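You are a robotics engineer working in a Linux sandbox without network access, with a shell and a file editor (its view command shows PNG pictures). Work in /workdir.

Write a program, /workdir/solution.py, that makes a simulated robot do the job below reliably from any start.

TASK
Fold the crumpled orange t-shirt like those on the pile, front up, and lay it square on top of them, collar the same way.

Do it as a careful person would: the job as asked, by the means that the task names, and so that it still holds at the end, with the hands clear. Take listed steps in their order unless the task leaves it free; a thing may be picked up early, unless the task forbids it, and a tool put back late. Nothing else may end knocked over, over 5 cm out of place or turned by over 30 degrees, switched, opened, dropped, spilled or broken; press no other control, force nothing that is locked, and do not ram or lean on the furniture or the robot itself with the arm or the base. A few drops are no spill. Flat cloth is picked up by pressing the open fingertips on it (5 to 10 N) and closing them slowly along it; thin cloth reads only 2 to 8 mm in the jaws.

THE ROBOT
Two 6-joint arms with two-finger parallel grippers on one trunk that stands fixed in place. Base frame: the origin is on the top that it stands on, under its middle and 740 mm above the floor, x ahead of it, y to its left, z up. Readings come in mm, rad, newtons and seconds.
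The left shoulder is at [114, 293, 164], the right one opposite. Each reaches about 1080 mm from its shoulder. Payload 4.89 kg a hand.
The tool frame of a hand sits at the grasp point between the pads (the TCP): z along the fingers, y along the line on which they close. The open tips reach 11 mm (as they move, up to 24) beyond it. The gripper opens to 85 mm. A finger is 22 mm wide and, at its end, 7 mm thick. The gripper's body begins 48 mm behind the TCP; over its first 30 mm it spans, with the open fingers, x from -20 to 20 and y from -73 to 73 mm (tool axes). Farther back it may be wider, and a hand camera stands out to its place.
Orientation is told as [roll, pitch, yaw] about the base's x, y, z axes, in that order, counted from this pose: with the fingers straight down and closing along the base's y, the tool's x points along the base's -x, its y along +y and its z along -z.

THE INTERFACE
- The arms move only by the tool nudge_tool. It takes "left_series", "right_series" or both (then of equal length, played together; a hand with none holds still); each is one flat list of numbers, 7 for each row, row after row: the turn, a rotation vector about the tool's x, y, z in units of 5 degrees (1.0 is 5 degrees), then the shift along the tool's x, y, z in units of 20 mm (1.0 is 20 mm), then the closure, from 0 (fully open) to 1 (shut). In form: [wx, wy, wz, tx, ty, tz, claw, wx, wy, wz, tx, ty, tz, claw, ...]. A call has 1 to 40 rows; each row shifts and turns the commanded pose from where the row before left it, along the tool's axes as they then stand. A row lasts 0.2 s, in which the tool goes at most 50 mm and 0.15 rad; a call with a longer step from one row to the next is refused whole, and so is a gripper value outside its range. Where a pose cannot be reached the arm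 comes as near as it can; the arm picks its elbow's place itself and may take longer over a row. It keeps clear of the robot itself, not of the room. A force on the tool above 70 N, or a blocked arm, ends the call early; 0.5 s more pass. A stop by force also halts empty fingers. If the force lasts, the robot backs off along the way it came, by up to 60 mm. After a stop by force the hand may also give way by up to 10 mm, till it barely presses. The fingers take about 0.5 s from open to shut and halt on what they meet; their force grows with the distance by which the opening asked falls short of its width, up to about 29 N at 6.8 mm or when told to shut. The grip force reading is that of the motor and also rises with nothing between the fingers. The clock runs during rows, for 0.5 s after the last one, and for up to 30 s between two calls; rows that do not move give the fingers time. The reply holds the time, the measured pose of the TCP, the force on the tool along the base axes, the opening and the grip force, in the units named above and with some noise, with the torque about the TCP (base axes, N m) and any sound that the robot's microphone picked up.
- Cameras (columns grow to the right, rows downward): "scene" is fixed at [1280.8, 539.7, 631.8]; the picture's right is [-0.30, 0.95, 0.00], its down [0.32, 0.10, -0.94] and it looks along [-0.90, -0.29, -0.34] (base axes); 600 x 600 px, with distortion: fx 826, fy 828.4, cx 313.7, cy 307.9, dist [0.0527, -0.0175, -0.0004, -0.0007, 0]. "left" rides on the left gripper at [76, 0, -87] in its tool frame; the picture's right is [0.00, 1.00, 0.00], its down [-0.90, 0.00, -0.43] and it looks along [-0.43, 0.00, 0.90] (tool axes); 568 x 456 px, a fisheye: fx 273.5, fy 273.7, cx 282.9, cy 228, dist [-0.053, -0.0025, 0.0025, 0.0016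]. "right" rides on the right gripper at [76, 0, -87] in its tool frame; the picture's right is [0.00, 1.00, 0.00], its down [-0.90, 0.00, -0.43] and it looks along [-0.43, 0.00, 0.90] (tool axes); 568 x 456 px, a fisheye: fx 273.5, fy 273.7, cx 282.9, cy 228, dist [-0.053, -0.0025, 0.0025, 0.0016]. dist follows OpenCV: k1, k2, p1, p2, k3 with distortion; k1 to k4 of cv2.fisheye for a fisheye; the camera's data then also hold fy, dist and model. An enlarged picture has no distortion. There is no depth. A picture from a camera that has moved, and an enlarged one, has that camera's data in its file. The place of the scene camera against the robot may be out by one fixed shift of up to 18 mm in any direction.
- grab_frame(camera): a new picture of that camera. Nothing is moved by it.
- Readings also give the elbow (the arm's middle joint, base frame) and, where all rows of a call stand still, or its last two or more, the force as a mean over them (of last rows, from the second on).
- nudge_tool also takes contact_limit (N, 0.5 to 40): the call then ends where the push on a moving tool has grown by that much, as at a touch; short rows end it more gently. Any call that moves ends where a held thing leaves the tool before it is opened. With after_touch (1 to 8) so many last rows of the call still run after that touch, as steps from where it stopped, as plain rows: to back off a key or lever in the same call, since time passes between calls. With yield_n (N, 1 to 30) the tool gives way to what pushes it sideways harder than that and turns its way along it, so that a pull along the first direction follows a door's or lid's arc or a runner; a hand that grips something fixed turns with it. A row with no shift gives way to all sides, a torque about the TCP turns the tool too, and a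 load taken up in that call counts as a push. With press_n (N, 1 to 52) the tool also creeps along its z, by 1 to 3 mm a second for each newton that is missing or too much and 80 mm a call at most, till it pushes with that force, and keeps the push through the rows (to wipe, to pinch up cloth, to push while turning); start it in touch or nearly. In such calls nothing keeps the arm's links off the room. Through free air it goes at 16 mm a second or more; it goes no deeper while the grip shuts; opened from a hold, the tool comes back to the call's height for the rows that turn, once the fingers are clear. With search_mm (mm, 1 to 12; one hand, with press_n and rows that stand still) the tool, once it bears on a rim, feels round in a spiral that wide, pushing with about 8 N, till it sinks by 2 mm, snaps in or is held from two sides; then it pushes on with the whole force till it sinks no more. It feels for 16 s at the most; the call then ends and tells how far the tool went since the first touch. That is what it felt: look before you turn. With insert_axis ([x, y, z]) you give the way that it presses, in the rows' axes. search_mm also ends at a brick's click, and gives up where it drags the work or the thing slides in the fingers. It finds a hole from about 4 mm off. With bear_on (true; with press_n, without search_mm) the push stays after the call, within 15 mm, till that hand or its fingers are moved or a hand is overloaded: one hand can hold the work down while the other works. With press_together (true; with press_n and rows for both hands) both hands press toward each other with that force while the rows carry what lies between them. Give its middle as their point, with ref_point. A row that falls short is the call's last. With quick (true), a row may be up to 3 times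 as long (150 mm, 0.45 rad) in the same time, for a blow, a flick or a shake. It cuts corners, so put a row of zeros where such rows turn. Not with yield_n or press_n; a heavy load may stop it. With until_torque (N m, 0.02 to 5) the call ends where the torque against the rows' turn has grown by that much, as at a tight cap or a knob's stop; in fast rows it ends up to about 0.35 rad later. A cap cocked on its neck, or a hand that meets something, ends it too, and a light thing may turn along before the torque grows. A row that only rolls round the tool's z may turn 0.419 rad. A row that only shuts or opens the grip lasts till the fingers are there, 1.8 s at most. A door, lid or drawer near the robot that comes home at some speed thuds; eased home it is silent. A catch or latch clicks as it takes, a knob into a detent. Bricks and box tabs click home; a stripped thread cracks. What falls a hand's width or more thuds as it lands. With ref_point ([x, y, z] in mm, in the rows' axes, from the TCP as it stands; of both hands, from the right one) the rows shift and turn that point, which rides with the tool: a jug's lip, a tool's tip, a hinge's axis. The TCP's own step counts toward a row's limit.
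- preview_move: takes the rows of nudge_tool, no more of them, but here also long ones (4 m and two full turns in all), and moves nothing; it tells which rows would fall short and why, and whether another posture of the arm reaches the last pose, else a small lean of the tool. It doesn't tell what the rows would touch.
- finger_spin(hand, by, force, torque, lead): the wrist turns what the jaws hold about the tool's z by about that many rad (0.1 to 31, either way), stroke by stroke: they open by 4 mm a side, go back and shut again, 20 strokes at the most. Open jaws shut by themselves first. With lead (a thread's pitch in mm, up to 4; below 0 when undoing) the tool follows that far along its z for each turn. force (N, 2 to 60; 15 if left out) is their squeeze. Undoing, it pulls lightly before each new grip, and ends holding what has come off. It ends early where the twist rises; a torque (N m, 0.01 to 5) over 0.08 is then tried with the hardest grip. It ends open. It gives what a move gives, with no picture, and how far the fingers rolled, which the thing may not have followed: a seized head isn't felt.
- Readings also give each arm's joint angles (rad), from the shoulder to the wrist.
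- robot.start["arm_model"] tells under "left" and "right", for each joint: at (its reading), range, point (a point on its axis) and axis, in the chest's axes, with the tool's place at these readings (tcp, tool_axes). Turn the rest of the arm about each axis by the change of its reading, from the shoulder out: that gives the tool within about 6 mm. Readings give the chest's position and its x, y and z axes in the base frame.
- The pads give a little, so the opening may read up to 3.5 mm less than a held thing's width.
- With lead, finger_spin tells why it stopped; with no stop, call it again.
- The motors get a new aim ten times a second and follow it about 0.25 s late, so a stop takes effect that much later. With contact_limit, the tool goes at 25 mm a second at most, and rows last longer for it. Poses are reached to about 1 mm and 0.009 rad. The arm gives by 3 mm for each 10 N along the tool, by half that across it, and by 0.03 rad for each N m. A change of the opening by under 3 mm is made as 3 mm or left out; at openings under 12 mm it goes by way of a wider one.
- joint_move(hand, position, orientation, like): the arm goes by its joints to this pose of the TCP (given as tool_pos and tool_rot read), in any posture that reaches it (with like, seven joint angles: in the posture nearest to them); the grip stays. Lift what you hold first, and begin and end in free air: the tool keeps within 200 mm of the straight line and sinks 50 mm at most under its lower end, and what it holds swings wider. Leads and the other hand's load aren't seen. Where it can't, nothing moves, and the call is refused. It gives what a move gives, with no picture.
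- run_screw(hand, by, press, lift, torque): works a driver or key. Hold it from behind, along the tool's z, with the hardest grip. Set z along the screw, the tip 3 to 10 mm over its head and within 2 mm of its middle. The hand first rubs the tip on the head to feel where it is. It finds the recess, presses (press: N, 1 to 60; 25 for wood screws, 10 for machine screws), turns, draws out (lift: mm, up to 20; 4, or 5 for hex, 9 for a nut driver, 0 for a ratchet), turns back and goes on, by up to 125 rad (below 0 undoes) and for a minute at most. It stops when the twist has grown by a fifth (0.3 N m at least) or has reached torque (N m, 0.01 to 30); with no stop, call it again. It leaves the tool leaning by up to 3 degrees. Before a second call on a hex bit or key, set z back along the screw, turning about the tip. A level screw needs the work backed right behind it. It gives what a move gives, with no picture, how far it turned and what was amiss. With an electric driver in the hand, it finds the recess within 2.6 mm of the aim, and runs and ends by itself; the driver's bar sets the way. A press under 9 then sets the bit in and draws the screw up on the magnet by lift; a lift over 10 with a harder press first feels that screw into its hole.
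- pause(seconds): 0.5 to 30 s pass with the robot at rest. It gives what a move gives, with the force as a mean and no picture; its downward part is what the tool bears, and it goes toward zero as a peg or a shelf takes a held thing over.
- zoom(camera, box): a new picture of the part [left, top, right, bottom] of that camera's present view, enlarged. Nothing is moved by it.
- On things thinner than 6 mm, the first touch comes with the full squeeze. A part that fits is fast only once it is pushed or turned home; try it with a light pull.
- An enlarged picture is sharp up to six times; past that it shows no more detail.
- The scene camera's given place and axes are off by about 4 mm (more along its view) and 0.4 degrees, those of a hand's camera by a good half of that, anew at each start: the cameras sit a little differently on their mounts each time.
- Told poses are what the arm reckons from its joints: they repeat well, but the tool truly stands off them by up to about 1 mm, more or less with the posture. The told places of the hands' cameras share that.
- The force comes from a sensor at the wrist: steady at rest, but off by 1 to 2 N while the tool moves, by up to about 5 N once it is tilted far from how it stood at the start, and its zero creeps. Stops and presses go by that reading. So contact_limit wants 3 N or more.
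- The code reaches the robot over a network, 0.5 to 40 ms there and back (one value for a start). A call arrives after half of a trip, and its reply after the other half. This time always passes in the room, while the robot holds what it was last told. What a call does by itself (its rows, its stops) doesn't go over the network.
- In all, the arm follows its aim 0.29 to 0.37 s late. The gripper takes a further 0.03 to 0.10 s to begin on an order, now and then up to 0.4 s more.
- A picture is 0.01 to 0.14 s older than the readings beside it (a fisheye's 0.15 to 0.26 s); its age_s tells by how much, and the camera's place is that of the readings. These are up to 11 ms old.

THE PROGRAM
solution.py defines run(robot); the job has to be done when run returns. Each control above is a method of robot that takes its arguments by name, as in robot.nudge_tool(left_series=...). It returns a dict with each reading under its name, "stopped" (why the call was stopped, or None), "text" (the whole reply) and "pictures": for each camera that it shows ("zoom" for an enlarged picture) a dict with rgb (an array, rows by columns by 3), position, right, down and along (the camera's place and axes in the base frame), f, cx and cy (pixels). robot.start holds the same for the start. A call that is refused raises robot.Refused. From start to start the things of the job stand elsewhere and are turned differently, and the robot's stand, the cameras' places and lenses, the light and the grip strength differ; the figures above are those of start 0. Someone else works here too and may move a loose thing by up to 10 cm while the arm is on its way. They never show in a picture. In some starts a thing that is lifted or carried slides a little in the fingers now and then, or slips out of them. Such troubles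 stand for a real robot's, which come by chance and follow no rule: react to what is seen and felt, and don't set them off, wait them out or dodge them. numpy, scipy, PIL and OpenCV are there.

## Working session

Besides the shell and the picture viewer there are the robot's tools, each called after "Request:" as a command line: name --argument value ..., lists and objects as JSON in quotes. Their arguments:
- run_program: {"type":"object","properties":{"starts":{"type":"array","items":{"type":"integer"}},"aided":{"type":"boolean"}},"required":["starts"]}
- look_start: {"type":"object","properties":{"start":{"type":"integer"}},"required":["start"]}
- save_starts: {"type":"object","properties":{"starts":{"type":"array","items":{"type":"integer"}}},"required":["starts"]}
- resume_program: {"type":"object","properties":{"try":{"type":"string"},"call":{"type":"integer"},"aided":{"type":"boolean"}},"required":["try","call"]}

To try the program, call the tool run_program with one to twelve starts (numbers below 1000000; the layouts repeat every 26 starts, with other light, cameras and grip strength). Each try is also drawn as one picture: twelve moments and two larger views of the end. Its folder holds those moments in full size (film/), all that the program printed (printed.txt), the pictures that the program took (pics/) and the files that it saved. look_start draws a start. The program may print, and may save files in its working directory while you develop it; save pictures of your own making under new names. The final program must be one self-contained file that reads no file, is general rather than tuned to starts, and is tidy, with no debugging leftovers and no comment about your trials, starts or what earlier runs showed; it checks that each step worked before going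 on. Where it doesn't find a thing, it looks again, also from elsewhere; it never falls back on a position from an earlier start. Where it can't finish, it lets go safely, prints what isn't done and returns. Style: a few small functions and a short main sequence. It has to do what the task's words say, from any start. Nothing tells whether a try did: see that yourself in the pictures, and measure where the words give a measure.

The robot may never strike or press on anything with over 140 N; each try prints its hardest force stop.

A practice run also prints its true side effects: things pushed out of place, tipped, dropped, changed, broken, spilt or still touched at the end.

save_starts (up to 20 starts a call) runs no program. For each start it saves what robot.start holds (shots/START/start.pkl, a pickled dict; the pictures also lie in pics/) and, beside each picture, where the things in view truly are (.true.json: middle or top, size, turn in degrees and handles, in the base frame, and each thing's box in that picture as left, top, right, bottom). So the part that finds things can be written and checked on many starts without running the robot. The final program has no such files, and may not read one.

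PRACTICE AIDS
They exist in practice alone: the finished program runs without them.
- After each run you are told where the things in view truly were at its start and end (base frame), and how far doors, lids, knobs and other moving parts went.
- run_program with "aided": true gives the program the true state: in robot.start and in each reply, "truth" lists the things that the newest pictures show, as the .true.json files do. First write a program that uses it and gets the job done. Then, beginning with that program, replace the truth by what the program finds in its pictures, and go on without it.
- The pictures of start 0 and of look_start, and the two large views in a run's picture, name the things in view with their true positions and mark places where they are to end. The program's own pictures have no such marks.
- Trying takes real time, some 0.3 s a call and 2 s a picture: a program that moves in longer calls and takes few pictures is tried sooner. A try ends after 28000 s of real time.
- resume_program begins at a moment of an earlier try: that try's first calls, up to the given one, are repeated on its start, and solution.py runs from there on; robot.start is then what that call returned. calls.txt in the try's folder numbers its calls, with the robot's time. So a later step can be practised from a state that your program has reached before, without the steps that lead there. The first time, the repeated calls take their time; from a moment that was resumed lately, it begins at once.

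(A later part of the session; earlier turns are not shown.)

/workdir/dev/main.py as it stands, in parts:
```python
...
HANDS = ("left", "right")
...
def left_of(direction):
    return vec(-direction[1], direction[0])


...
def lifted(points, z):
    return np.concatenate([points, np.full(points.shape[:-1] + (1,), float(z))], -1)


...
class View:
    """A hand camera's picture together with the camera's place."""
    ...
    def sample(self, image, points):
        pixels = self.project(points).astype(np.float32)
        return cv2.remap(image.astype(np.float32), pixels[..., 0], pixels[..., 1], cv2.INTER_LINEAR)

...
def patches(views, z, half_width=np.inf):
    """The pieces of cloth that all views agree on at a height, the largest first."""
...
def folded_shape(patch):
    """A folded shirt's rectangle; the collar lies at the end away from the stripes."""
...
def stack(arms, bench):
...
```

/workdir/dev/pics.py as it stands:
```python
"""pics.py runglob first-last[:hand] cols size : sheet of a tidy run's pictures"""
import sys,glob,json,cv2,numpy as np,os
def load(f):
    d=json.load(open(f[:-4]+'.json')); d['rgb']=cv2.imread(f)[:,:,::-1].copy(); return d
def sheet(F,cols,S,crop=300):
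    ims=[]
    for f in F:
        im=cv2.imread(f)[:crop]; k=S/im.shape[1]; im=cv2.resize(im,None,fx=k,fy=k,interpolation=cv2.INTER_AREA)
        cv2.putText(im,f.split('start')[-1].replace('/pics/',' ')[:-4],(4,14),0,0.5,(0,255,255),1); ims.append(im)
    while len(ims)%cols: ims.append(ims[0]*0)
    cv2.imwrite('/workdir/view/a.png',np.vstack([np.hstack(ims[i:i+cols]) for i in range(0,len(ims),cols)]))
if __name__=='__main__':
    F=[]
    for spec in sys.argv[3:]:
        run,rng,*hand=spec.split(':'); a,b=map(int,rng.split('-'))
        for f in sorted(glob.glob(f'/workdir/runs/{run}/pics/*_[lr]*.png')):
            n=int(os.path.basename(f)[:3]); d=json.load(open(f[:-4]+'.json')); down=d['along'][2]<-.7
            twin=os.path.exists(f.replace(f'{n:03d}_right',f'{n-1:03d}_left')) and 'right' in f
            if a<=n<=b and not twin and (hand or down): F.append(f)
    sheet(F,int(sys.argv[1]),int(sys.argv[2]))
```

```bash
cd /workdir && python dev/stages.py 028 105 118 120 124 126 107 114
```

```text
105 near [365. 722.] 181.8 packet [253. -53.] 270.0 358x278 back [260. 713.] 183.6 end [263. 724.] 182.3 7
118 near [326. 719.] 182.3 packet [259. -64.] 272.4 347x304 back [257. 715.] 182.9 end [217. 711.] 182.3 7
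120 near [375. 673.] 181.7 packet [257. -46.] 270.0 348x282 back [273. 668.] 182.9 end [275. 676.] 181.7 7
124 near [371. 674.] 182.9 packet [261. -44.] 272.8 349x272 back [278. 667.] 184.2 end [278. 660.] 184.2 7
126 near [332. 719.] 182.9 packet [253. -61.] 271.0 368x292 back [259. 714.] 184.7 end [224. 717.] 182.9 7
107 near [376. 681.] 181.2 packet [255. -36.] 274.6 359x293 back [276. 671.] 182.3 end [275. 676.] 181.8 7
114 near [381. 677.] 181.8 packet [263. -62.] 270.0 356x282 back [277. 669.] 182.9 end [279. 668.] 183.3 7
```

View /workdir/view/b.png

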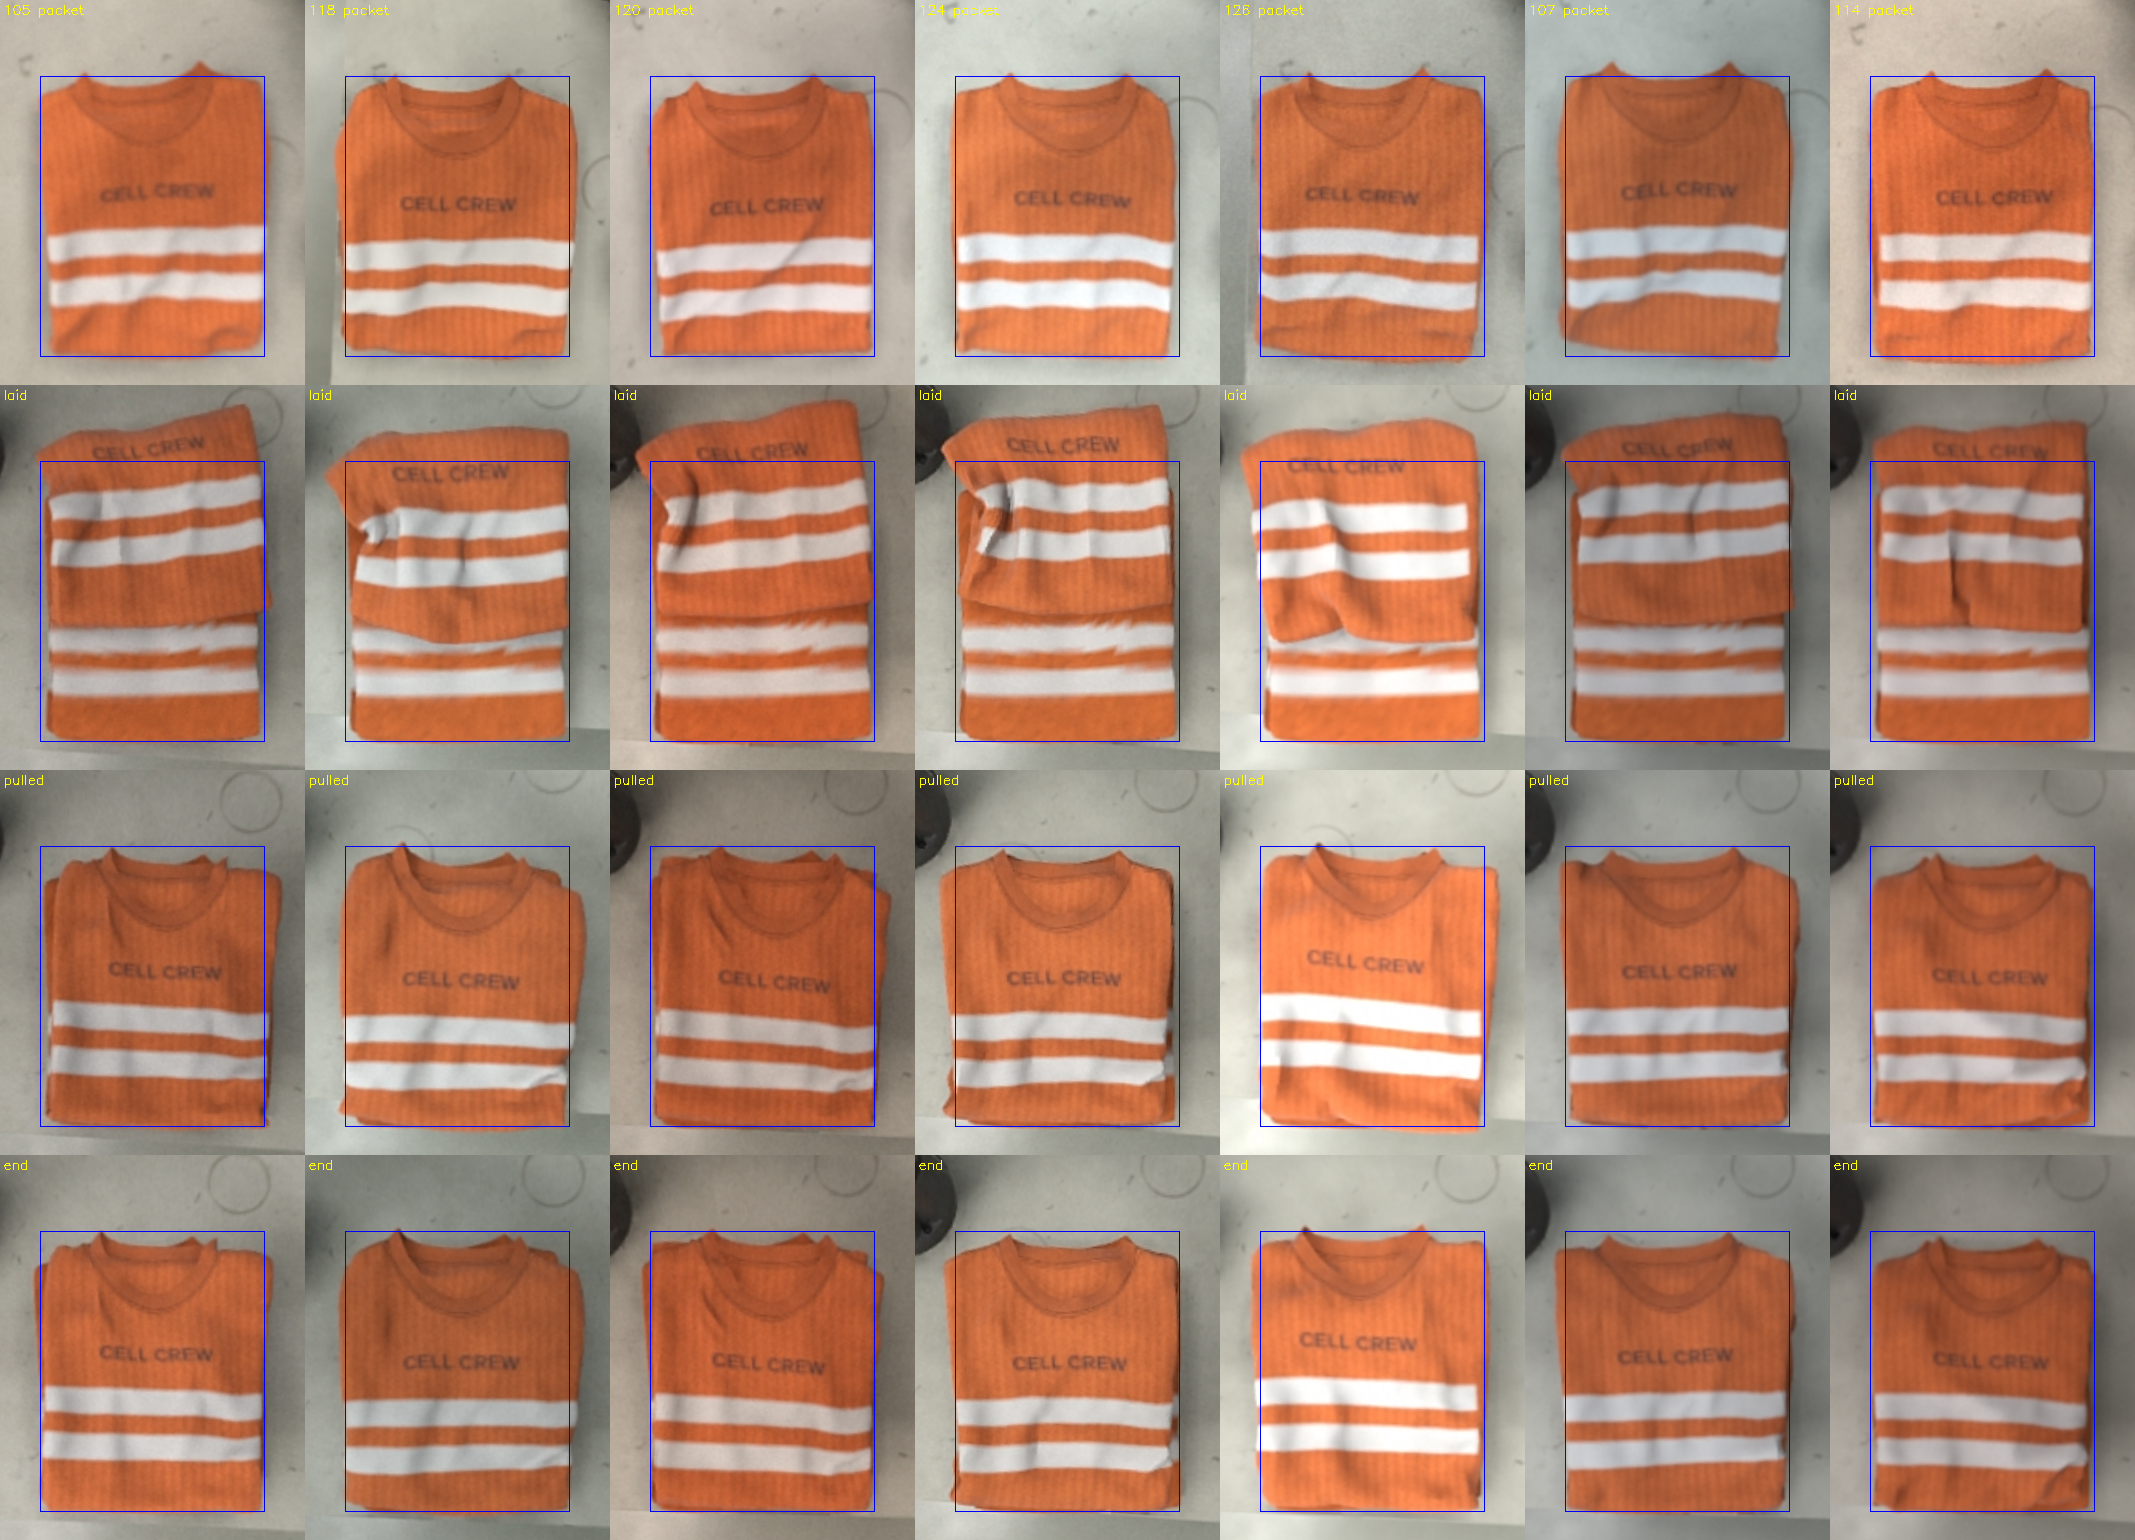

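```bash
cd /workdir && python dev/pics.py 5 420 028_start123:10-75 028_start127:10-75 028_start115:10-75; ls runs/028_start123/pics | head -40 | tr '\n' ' '
```

```text
000_left.json 000_left.png 000_right.json 000_right.png 000_scene.json 000_scene.png 003_left.json 003_left.png 004_right.json 004_right.png 006_left.json 006_left.png 007_right.json 007_right.png 010_left.json 010_left.png 011_right.json 011_right.png 013_left.json 013_left.png 014_right.json 014_right.png 024_left.json 024_left.png 027_left.json 027_left.png 029_left.json 029_left.png 040_right.json 040_right.png 052_left.json 052_left.png 053_right.json 053_right.png 064_left.json 064_left.png 065_right.json 065_right.png 073_left.json 073_left.png 
```

View /workdir/view/a.png

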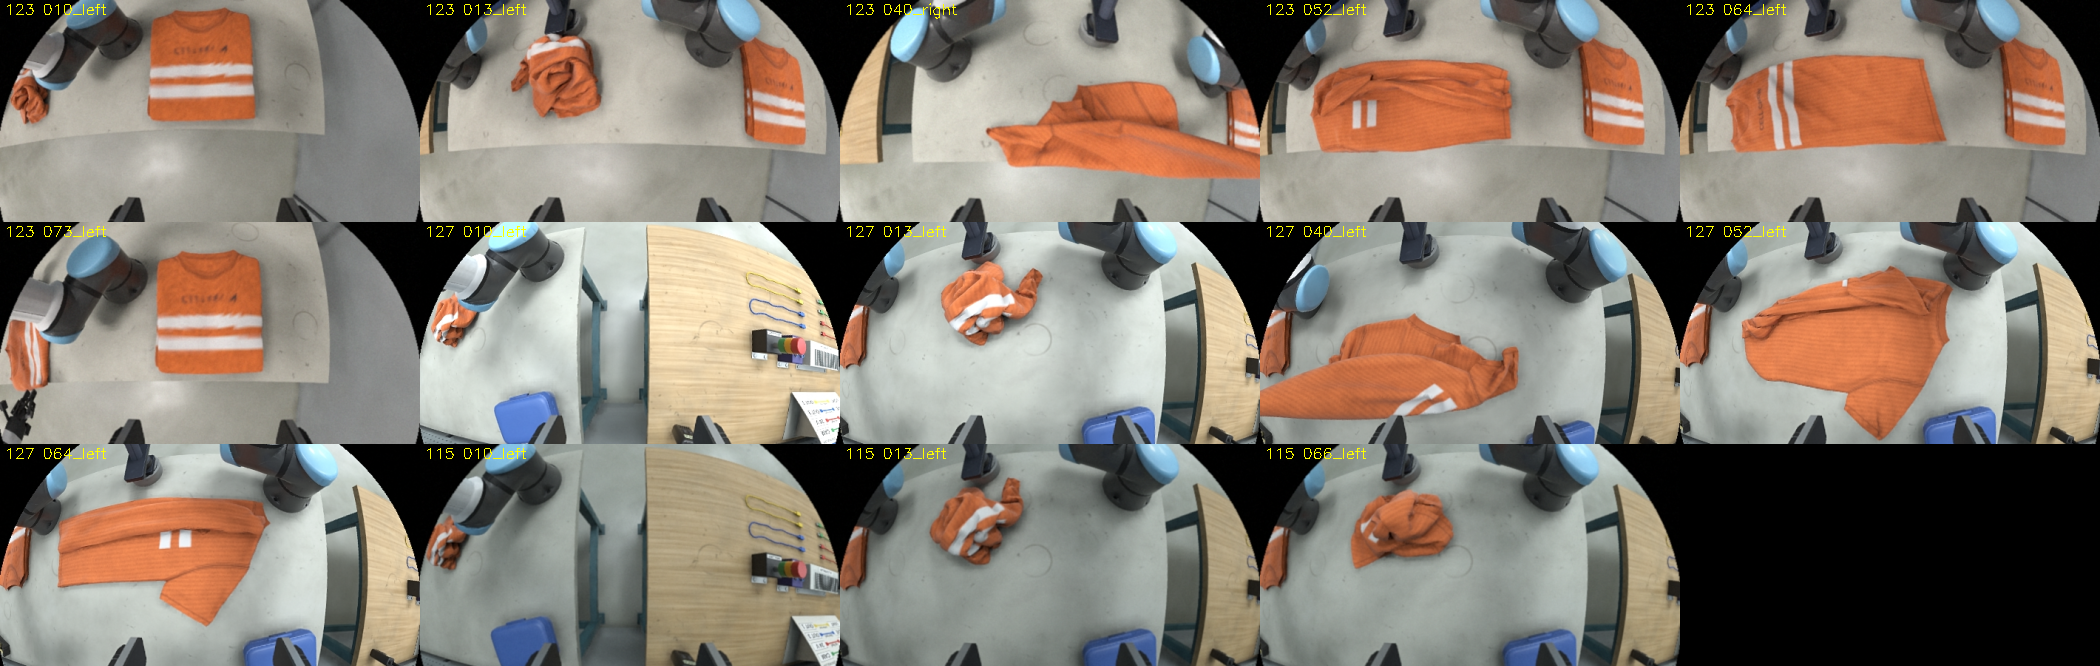

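```bash
cd /workdir && python dev/pics.py 6 350 028_start105:38-70 028_start107:38-70 028_start114:38-70 028_start118:38-70 028_start120:38-70 028_start124:38-70 028_start104:38-70 028_start126:38-200 028_start115:70-200 028_start127:70-110 028_start123:75-90
```

```text
(no output)
```

View /workdir/view/a.png

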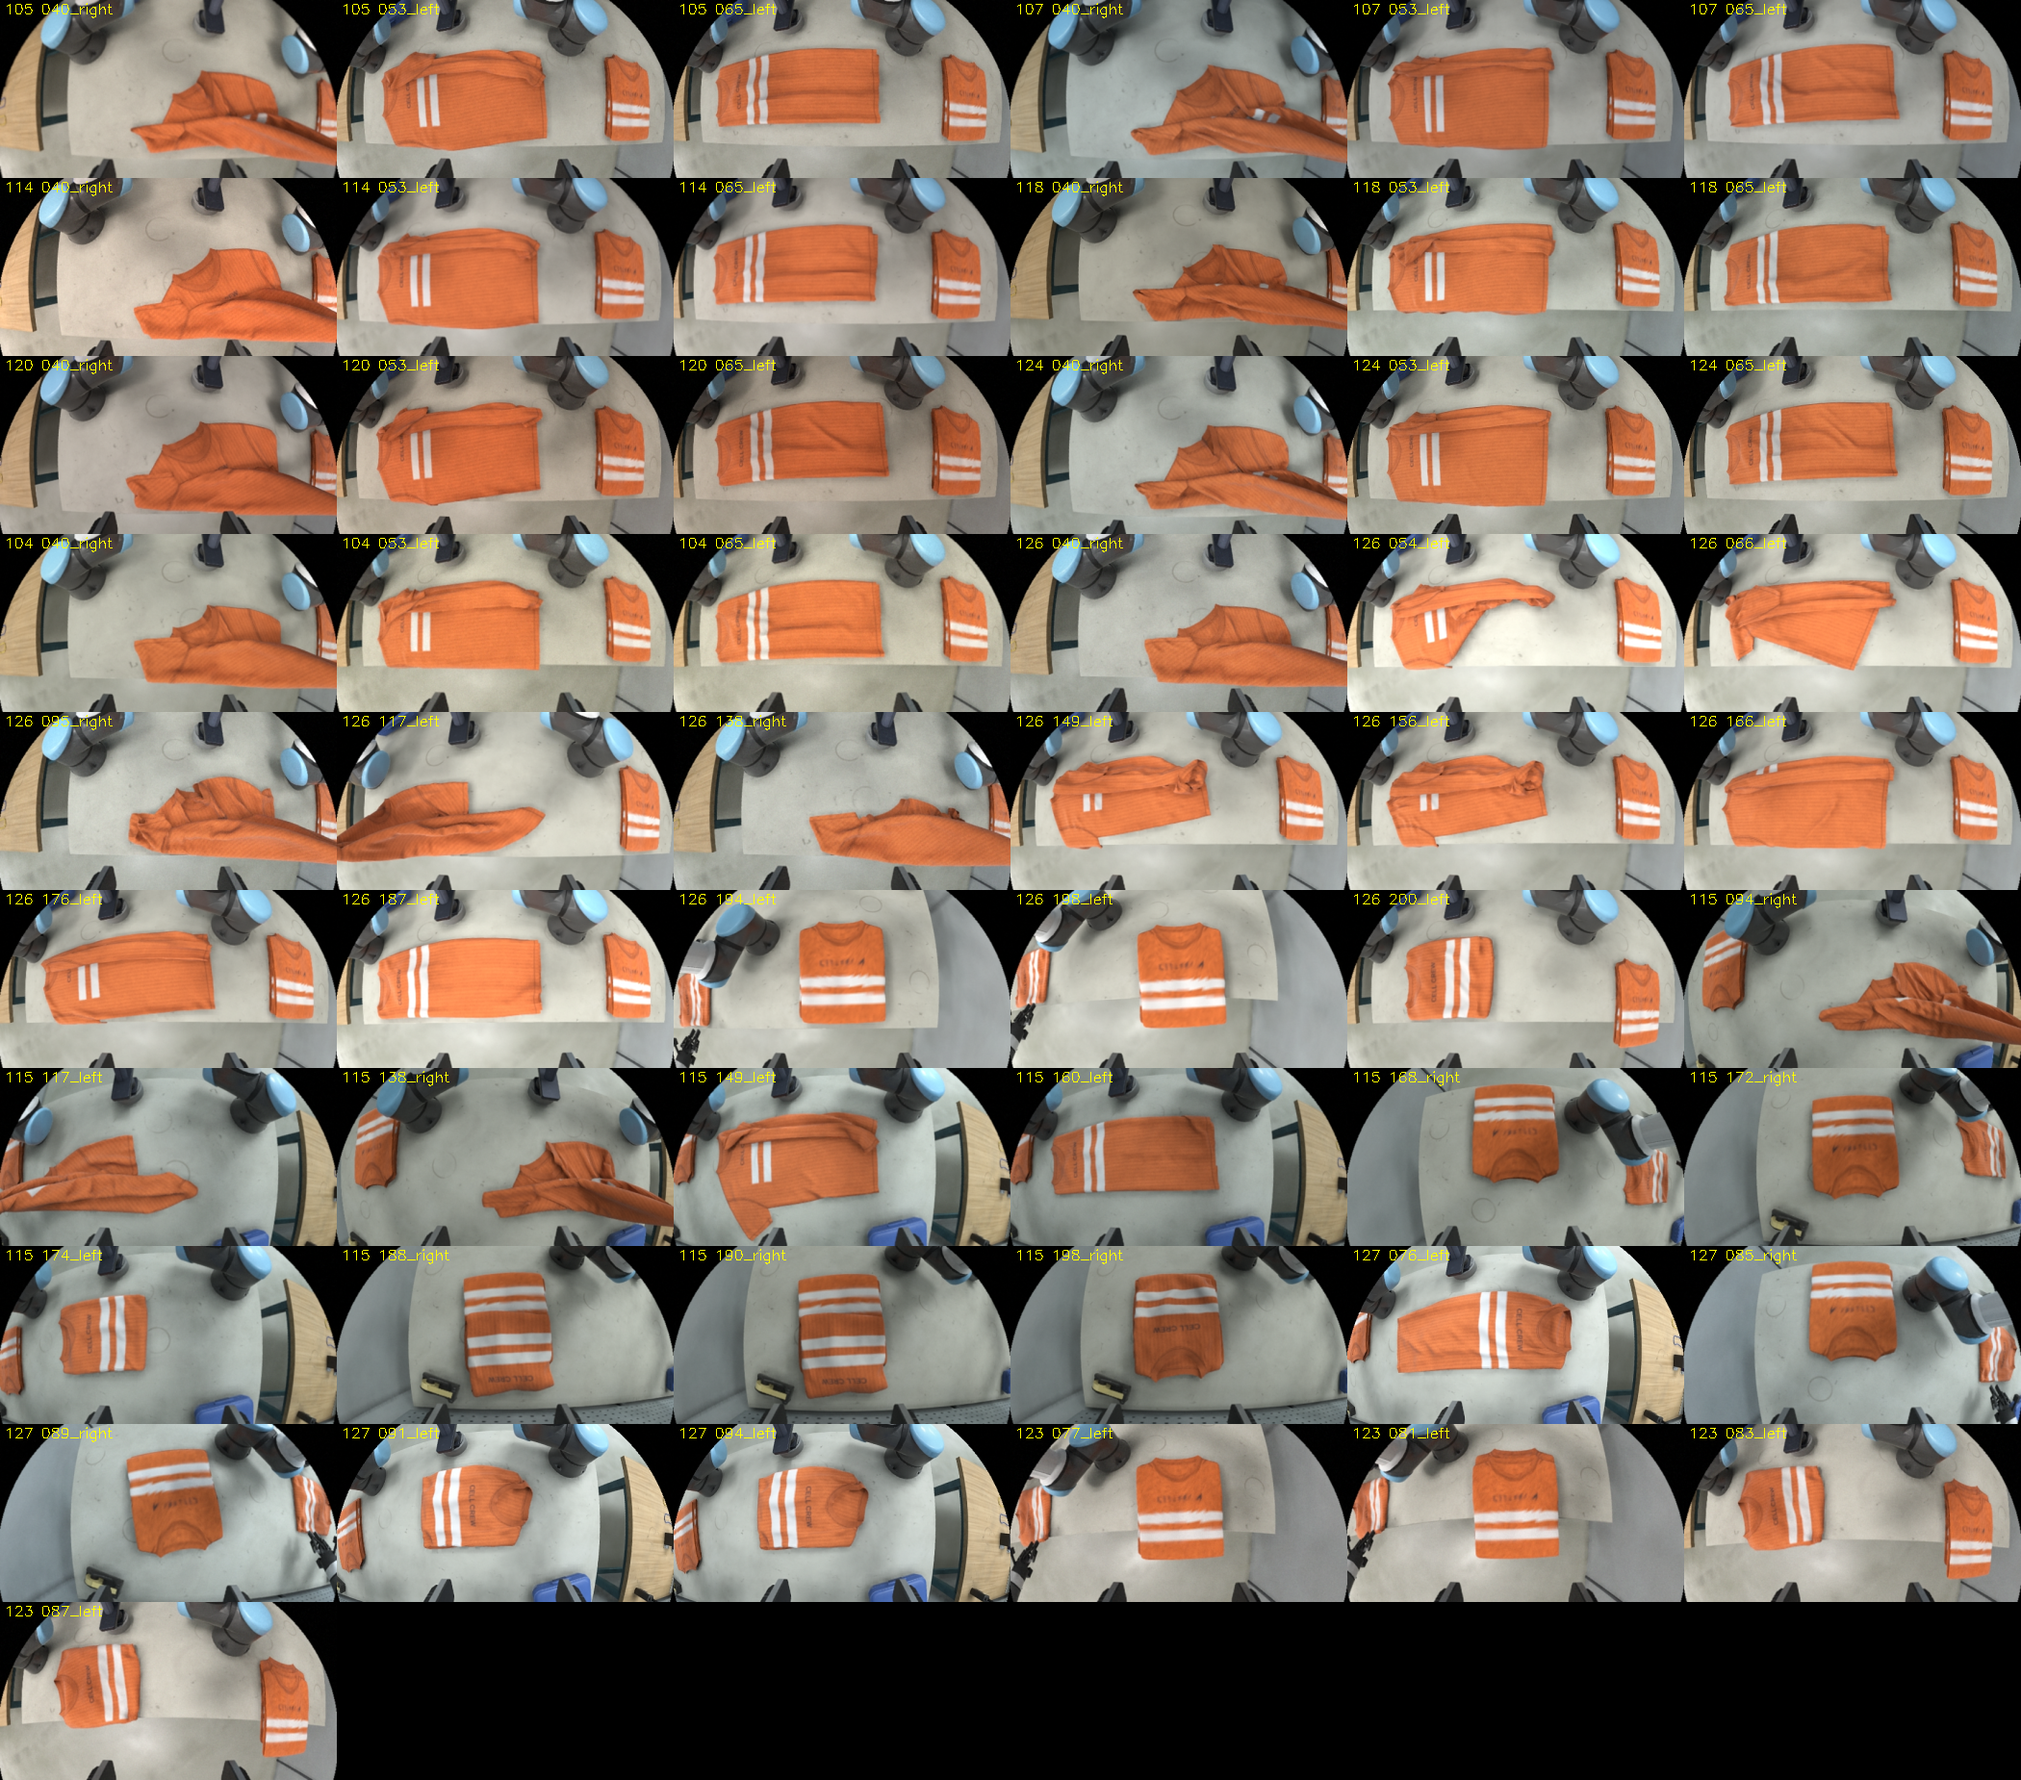

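```bash
cd /workdir && python dev/pics.py 5 400 028_start123:90-400 028_start110:38-160 028_start104:100-150; for k in 104 110 115 123 126 127; do echo $k; cat runs/028_start$k/printed.txt | cut -c1-150; tail -1 runs/028_start$k/calls.txt | cut -c1-100; done
```

```text
104
Setback: the shirt does not lie square on the pile
Setback: the shoulders do not lie open
The shirt lies folded on the pile.
216 470.8 s grab_frame
110
Setback: the shirt slipped out of a hand
Setback: the shoulders do not lie open
Setback: the shoulders do not lie open
Setback: a move was stopped: stopped in row 18 (left hand): the force on the tool passed its limit at 70 N (the readings are from after the stop); the
Setback: the shoulders do not lie open
Setback: the shoulders do not lie open
The shirt lies folded on the pile.
201 416.4 s grab_frame
115
Setback: the fingers did not catch the hanging corner
Setback: the shoulders do not lie open
Setback: the shoulders do not lie open
The shirt lies folded on the pile.
167 345.2 s grab_frame
123
Setback: a fold did not come out square
Setback: the shoulders do not lie open
Setback: the shoulders do not lie open
Setback: the shoulders do not lie open
Setback: the shoulders do not lie open
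Setback: the shoulders do not lie open
Setback: the shoulders do not lie open
Setback: the shoulders do not lie open
Not done: the shirt does not lie neatly folded on the pile
218 409.4 s nudge_tool
126
Setback: the shirt is not held by its shoulder and its hem
Setback: the shoulders do not lie open
Setback: the shoulders do not lie open
The shirt lies folded on the pile.
190 403.3 s grab_frame
127
Setback: a fold did not come out square
Setback: the hanging shirt is not in sight
Setback: the hanging shirt is not in sight
Setback: the fingers did not catch the hanging corner
Setback: the hanging shirt is not in sight
Setback: the hanging shirt is not in sight
Setback: the hanging shirt is not in sight
Setback: the shoulders do not lie open
Not done: the shirt does not lie neatly folded on the pile
246 463.8 s nudge_tool
```

View /workdir/view/a.png

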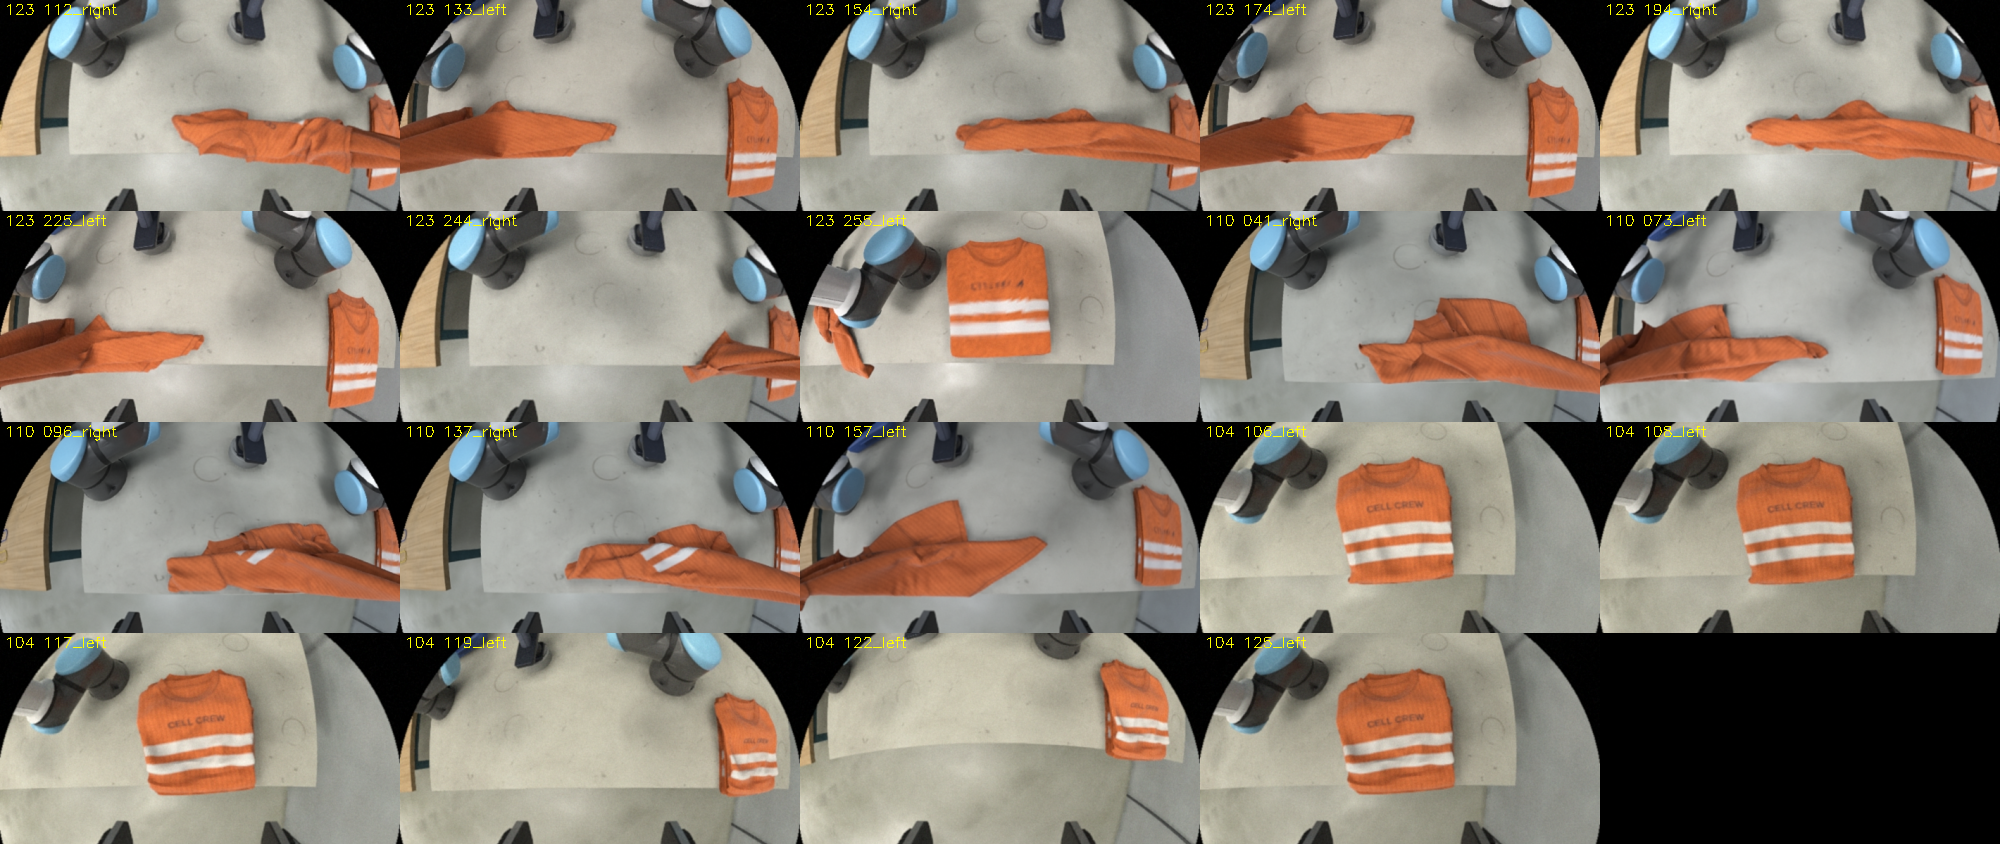

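```bash
cd /workdir && cat dev/fake.py; cat dev/judge.py; sed -n 75,100p runs/028_start110/calls.txt | tr '\n' ';'; cat runs/028_start110/printed.txt | sed -n 4p
```

```text
"""kinematic stand-in with crude pictures, for checking that the program's moves pass the guards"""
import sys,os,pickle,json,importlib; sys.path.insert(0,'/workdir/dev'); sys.path.insert(0,'/workdir')
import numpy as np, cv2
from scipy.spatial.transform import Rotation as Rot
from lib0 import Cam,unit,vec,R0
HANDS=('left','right'); norm=np.linalg.norm
def edge_of(k):
    k%=26; return 685 if k in(11,23) else 315 if k==4 else 365 if k==19 else 410 if k in(0,6,8,12,14,15,18,22,25) else 465
HALF=np.array([(0,19),(30,17),(55,10),(77,0),(90,15),(211,58),(370,170),(285,290),(237,280),(237,672)],float); SH=np.vstack([HALF,HALF[:0:-1]*[-1,1]])
def rect(u,a,b): return np.array([(-u,a),(u,a),(u,b),(-u,b)],float)
def stripes(u): return [rect(u,217,249),rect(u,271,304)]
class Fake:
    Refused=ValueError
    def __init__(s,k,S):
        j=k if os.path.exists(f'/workdir/shots/{k}') else k%26
        s.start=pickle.load(open(f'/workdir/shots/{j}/start.pkl','rb')); s.heap=json.load(open(f'/workdir/shots/{j}/pics/000_scene.true.json'))['things'][0]
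        s.st=dict(s.start); s.st['text']=''; s.S=S; s.E=edge_of(k); s.Y=724 if k%26 in(0,6,8,12,14,15,18,22,25,1,4,5) else 674; s.Y=-675 if s.E>600 else s.Y; s.px=133 if s.E>600 else s.E-201; s.laid=False; s.rays={}; s.last=None; s.stage=None; s.lays=0; s.opened=0; s.collar='right'; s.rng=np.random.default_rng(k); s.off=s.rng.uniform([50,-35,675],[110,35,752])
    def pose(s,h): return np.array(s.st[h+'_tool_pos']),Rot.from_euler('xyz',s.st[h+'_tool_rot']).as_matrix()@R0
    def sync(s):
        if s.stage!=s.S._spy.stage: s.stage=s.S._spy.stage; s.opened=0; s.lays+=s.stage=='lay_open'; s.laid|=s.stage=='lay_on_pile'
    def nudge_tool(s,**a):
        s.sync(); st=s.st=dict(s.st); hs=[h for h in HANDS if h+'_series' in a]; rows={h:np.reshape(a[h+'_series'],(-1,7)) for h in hs}; n=len(rows[hs[0]]); assert n<=40
        lim=(150,.45) if a.get('quick') else (50,.15)
        for i in range(n):
            if 'contact_limit' in a and len(hs)==2 and norm(s.pose('left')[0]-s.pose('right')[0])>{'spread_diagonal':785}.get(s.stage,630): break
            for h in hs:
                p,R=s.pose(h); r=rows[h][i]
                assert norm(r[3:6])*20<=lim[0] and norm(np.radians(r[:3]*5))<=lim[1] and 0<=r[6]<=1,r
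                p=p+R@r[3:6]*20; R=R@Rot.from_rotvec(np.radians(r[:3]*5)).as_matrix()
                if s.stage=='push_pile' and p[2]<40: s.px=max(s.px,p[0]+189) if p[0]<s.px else min(s.px,p[0]-189)
                if s.stage=='pull_straight' and p[2]<80: s.laid=False
                if st[h+'_width']==4 and r[6]<.9: s.opened+=1
                st[h+'_tool_pos']=p; st[h+'_tool_rot']=Rot.from_matrix(R@R0).as_euler('xyz'); st[h+'_width']=round(max(4,85*(1-r[6])),1)
        st['time']=round(st['time']+n*.2+.6,1)
        return st
    def zoom(s,**a): return {'pictures':{'zoom':s.start['pictures']['scene']}}
    def pause(s,seconds): s.st['time']+=seconds; return s.st
    def shapes(s):
        E=min(s.E,480); out=[]
        def put(poly,st,o,d,z): d=unit(d); A=np.array([[-d[1],d[0]],d]); out.append((poly@A+o,[x@A+o for x in st],z))
        d=vec(1 if s.E<600 else -1,.02); o=vec(s.px,s.Y)-177*d
        put(rect(140,0,355),stripes(141),o,d,33)
        if s.laid: put(rect(140,0,275),[x-[0,80] for x in stripes(141)],o-85*d,d,50)
        g=s.stage
        inner=np.clip(E-273,100,120)+8; sh=105
        if g in('survey','pick_up') and max(s.pose(h)[0][2] for h in HANDS)<800: out.append((np.array(s.heap['corners'])[:,:2],[],5))
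        t=1 if s.collar=='left' else -1
        if g=='take_shoulder': put(SH,stripes(145),vec(235 if E>350 else 180,40*t),vec(.91,-.42*t),5)
        if g=='take_side': put(np.maximum(SH,[-20,-99])*[t,1],[np.maximum(x,[30,-99])*[t,1] for x in stripes(150)]*(s.lays>(t>0)),vec(min(E,465)-257,340*t),vec(0,-t),5)
        if g=='take_cross_fold': put(rect(141,0,665),stripes(142),vec(inner+141,t*350),vec(0.01,-t),15)
        elif g=='take_packet': put(np.clip(SH,[-141,0],[141,346]),stripes(142),vec(inner+141,t*(330-sh)),vec(0.01,-t),20)
        return out
    def grab_frame(s,camera):
        s.sync(); d=dict(s.start['pictures'][camera])
        if camera=='scene': return {'pictures':{camera:d}}
        p,R=s.pose(camera); d.update(position=p+R@vec(76,0,-87),right=R[:,1],down=R@unit([-.9,0,-.43]),along=R@unit([-.43,0,.9]))
        c=Cam(d)
        if camera not in s.rays: s.rays[camera]=c.ray(np.dstack(np.indices(d['rgb'].shape[:2])[::-1]))@c.A.T
        v=s.rays[camera]@c.A; im=np.zeros(v.shape,np.uint8)+150
        def on(z): return (c.p+v*((z-c.p[2])/np.minimum(v[...,2:],-1e-3)))[...,:2]
        if s.E<600: im[on(0)[...,0]<s.E]=180
        for poly,st,z in s.shapes():
            T=np.zeros((2400,2400),np.uint8); cv2.fillPoly(T,[(poly+1200).astype(np.int32)],1)
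            for x in st: cv2.fillPoly(T,[(x+1200).astype(np.int32)],2)
            m=cv2.remap(T,np.clip(on(z)+1200,-5,3000).astype(np.float32),None,cv2.INTER_NEAREST); im[m==1]=(220,115,68); im[m==2]=210
        for h in HANDS:
            q=s.pose(h)[0]
            if q[2]>800:
                for t in np.arange(0,400,6.):
                    s.collar=h; z=s.pose(h)[1][:,2]*[1,1,0]; P=q-z*s.off[0]*(1-t/500)+np.cross(z,[0,0,1])*s.off[1]+vec(0,0,t-s.off[2]); cv2.circle(im,tuple(c.project(P).astype(int).tolist()),int((4+min(t*.5,60))*273/norm(P-c.p)),(150,75,45),-1)
        d['rgb']=im; return {'pictures':{camera:d}}
if __name__=='__main__':
    import solution
    for k in sys.argv[1:]:
        importlib.reload(solution)
        d=f'/tmp/f_start{k}'; os.system(f'rm -rf {d}; mkdir -p {d}'); os.chdir(d); r=Fake(int(k),solution); solution.run(r)
        L=open('log.txt').read().split('\n'); print(k,r.E,r.stage,L[-2],*[l for l in L if '!!' in l or ('Error' in l)][:3])
"""judge.py runglob : the last top views of a try, carved against each other, in the true pile's frame"""
import sys,glob,pickle,os; sys.path.insert(0,'/workdir/dev')
from main import *
np.set_printoptions(suppress=True,precision=0,linewidth=200)
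def judge(name,views,pile,top=None):
    c=heading(pile[2]+90); o=vec(*pile[:2])-8*c; F=np.array([-c,-left_of(c)])
    u,v=np.meshgrid(np.arange(-230,231.),np.arange(-200,201.),indexing='ij'); P=lifted(o+np.dstack([u,v])@F,52)
    M=[ndi.binary_fill_holes(morph(w.sample(w.orange,P)>.5,cv2.MORPH_CLOSE,40)) for w in views]; m=blobs(np.all(M,0),99)[0]
    w=views[0]; im=np.dstack([w.sample(w.rgb[...,k],P) for k in (2,1,0)]).astype(np.uint8).copy()
    cv2.rectangle(im,(60,55),(340,405),(255,0,0)); cv2.rectangle(im,(35,30),(365,430),(0,160,0))
    U,V=u[m],v[m]; rows=[(v[i][m[i]].min(),v[i][m[i]].max()) for i in range(110,380,10) if m[i].any()]; med=np.median(rows,0)
    t=f'{name} {np.ptp(U):.0f}x{np.ptp(V):.0f} top {-175-U.min():+.0f} end {U.max()-175:+.0f} sides {-140-V.min():+.0f} {V.max()-140:+.0f}'
    print(t,'median sides',med*[-1,1]-140,'fill %.2f'%(m.sum()/np.ptp(U)/np.ptp(V)),'top_z',top); cv2.putText(im,t,(3,14),0,.42,(0,255,255),1); return im
def sheet(ims,cols=4):
    cols=min(cols,len(ims))
    while len(ims)%cols: ims.append(ims[0]*0)
    cv2.imwrite('/workdir/view/b.png',np.vstack([np.hstack(ims[i:i+cols]) for i in range(0,len(ims),cols)]))
if __name__=='__main__':
    ims=[]
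    for r in sum([sorted(glob.glob(f'/workdir/runs/{x}')) for x in sys.argv[1].split(',')],[]):
        D=[pickle.load(open(f,'rb')) for f in sorted(glob.glob(r+'/p*_inspect.pkl'))]
        piles=[t for d in D for t in d.get('things') or [] if 'folded' in t['name'] and t['centre'][2]>20]
        if not piles or 'lies_square' not in open(r+'/log.txt').read(): continue
        ims.append(judge(r.split('start')[-1],[View(d) for d in D[::-1][:2]],[*piles[-1]['centre'][:2],piles[-1]['yaw']],D[-1]['truth']['top_z']))
    sheet(ims)
75 136.2 s grab_frame;76 138.5 s nudge_tool;77 141.0 s nudge_tool;78 144.1 s nudge_tool;79 148.4 s nudge_tool;80 149.4 s nudge_tool;81 149.4 s grab_frame;82 150.9 s nudge_tool;83 150.9 s grab_frame;84 153.6 s nudge_tool;85 153.6 s grab_frame;86 155.3 s nudge_tool;87 157.2 s nudge_tool;88 158.2 s nudge_tool;89 162.1 s nudge_tool;90 164.4 s nudge_tool;91 168.6 s nudge_tool;92 170.6 s nudge_tool;93 172.2 s nudge_tool;94 175.3 s nudge_tool;95 178.8 s nudge_tool;96 179.8 s nudge_tool;97 179.8 s grab_frame;98 181.9 s nudge_tool;99 181.9 s grab_frame;100 184.5 s nudge_tool;Setback: a move was stopped: stopped in row 18 (left hand): the force on the tool passed its limit at 70 N (the readings are from after the stop); the commanded pose is now the measured one
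```

```bash
cd /workdir && cat > dev/strips.py <<'EOF'
"""all two-view looks of tidy runs, as top views with measures"""
import sys; sys.path.insert(0,'/workdir/dev')
from judge import *; from pics import load
np.set_printoptions(suppress=True,precision=1,linewidth=200)
def pair(run,k,n):
    return [View(load(f'/workdir/runs/{run}_start{k}/pics/{n+i:03d}_{h}.png')) for i,h in enumerate(HANDS)]
def topview(V,z,name,S=1.6):
    P=lifted(np.stack(np.meshgrid(np.arange(20,620,S),np.arange(-420,420,S),indexing='ij'),-1),z)
    ims=[np.dstack([w.sample(w.rgb[...,k],P) for k in (2,1,0)]) for w in V]
    im=np.where(P[...,1:2]>0,ims[0],ims[-1]).astype(np.uint8).copy()
    for x in range(100,620,100): cv2.line(im,(0,int((x-20)/S)),(12,int((x-20)/S)),(255,0,0)); cv2.putText(im,str(x),(14,int((x-20)/S)+4),0,.35,(255,0,0))
    cv2.putText(im,name,(60,14),0,.5,(0,255,255),1); return im
def profile(p):
    s=folded_shape(p); u=(p.points-s.centre)@s.collar; o=left_of(s.collar); o*=np.sign(o[0]); v=p.points@o
    return s,np.array([[v[abs(u-a)<6].min(),v[abs(u-a)<6].max()] for a in np.array([.41,.3,.15,0,-.15,-.3,-.44])*s.length])
if __name__=='__main__':
    ims=[]
    for a in sys.argv[2:]:
        k,n=a.split(':'); V=pair(sys.argv[1],k,int(n)); p=patches(V,15,560)[0]; ims.append(topview(V,10,a))
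        try: s,w=profile(p); print(a,f'{s.length:.0f}x{s.width:.0f} fill {p.area/s.length/s.width:.3f}','inner',w[:,0].round(),'w',np.ptp(w,axis=1).round())
        except Exception as e: print(a,e)
    while len(ims)%4: ims.append(ims[0]*0)
    cv2.imwrite('/workdir/view/a.png',np.vstack([np.hstack(ims[i:i+4]) for i in range(0,len(ims),4)]))
EOF
python dev/strips.py 028 105:65 107:65 114:65 118:65 120:65 124:65 104:65 126:187 115:160 127:76 123:64 123:83
```

```text
105:65 656x251 fill 0.947 inner [137. 136. 131. 130. 131. 132. 133.] w [242. 242. 248. 248. 244. 246. 246.]
107:65 676x260 fill 0.928 inner [130. 127. 126. 126. 126. 126. 128.] w [250. 255. 254. 254. 253. 256. 250.]
114:65 667x258 fill 0.948 inner [130. 129. 128. 128. 131. 133. 132.] w [254. 254. 256. 258. 252. 252. 254.]
118:65 680x267 fill 0.919 inner [131. 126. 123. 118. 124. 125. 124.] w [252. 258. 256. 266. 250. 258. 258.]
120:65 685x261 fill 0.916 inner [136. 134. 128. 125. 127. 127. 124.] w [248. 247. 251. 252. 246. 255. 259.]
124:65 680x251 fill 0.937 inner [145. 144. 137. 135. 134. 137. 137.] w [240. 238. 246. 246. 246. 248. 244.]
104:65 673x266 fill 0.934 inner [136. 132. 128. 126. 129. 131. 133.] w [254. 256. 258. 262. 254. 258. 254.]
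126:187 662x270 fill 0.921 inner [133. 130. 124. 122. 128. 134. 140.] w [244. 256. 266. 266. 258. 256. 250.]
115:160 678x256 fill 0.919 inner [134. 135. 133. 130. 133. 136. 135.] w [248. 248. 248. 250. 248. 246. 248.]
127:76 676x265 fill 0.900 inner [151. 143. 128. 122. 131. 133. 164.] w [234. 242. 254. 258. 246. 250. 220.]
123:64 705x266 fill 0.855 inner [135. 129. 119. 105. 103. 111. 124.] w [228. 232. 248. 262. 258. 256. 220.]
123:83 354x318 fill 0.842 inner [ 74.  74.  86.  90. 100. 112. 108.] w [266. 308. 304. 302. 284. 266. 264.]
```

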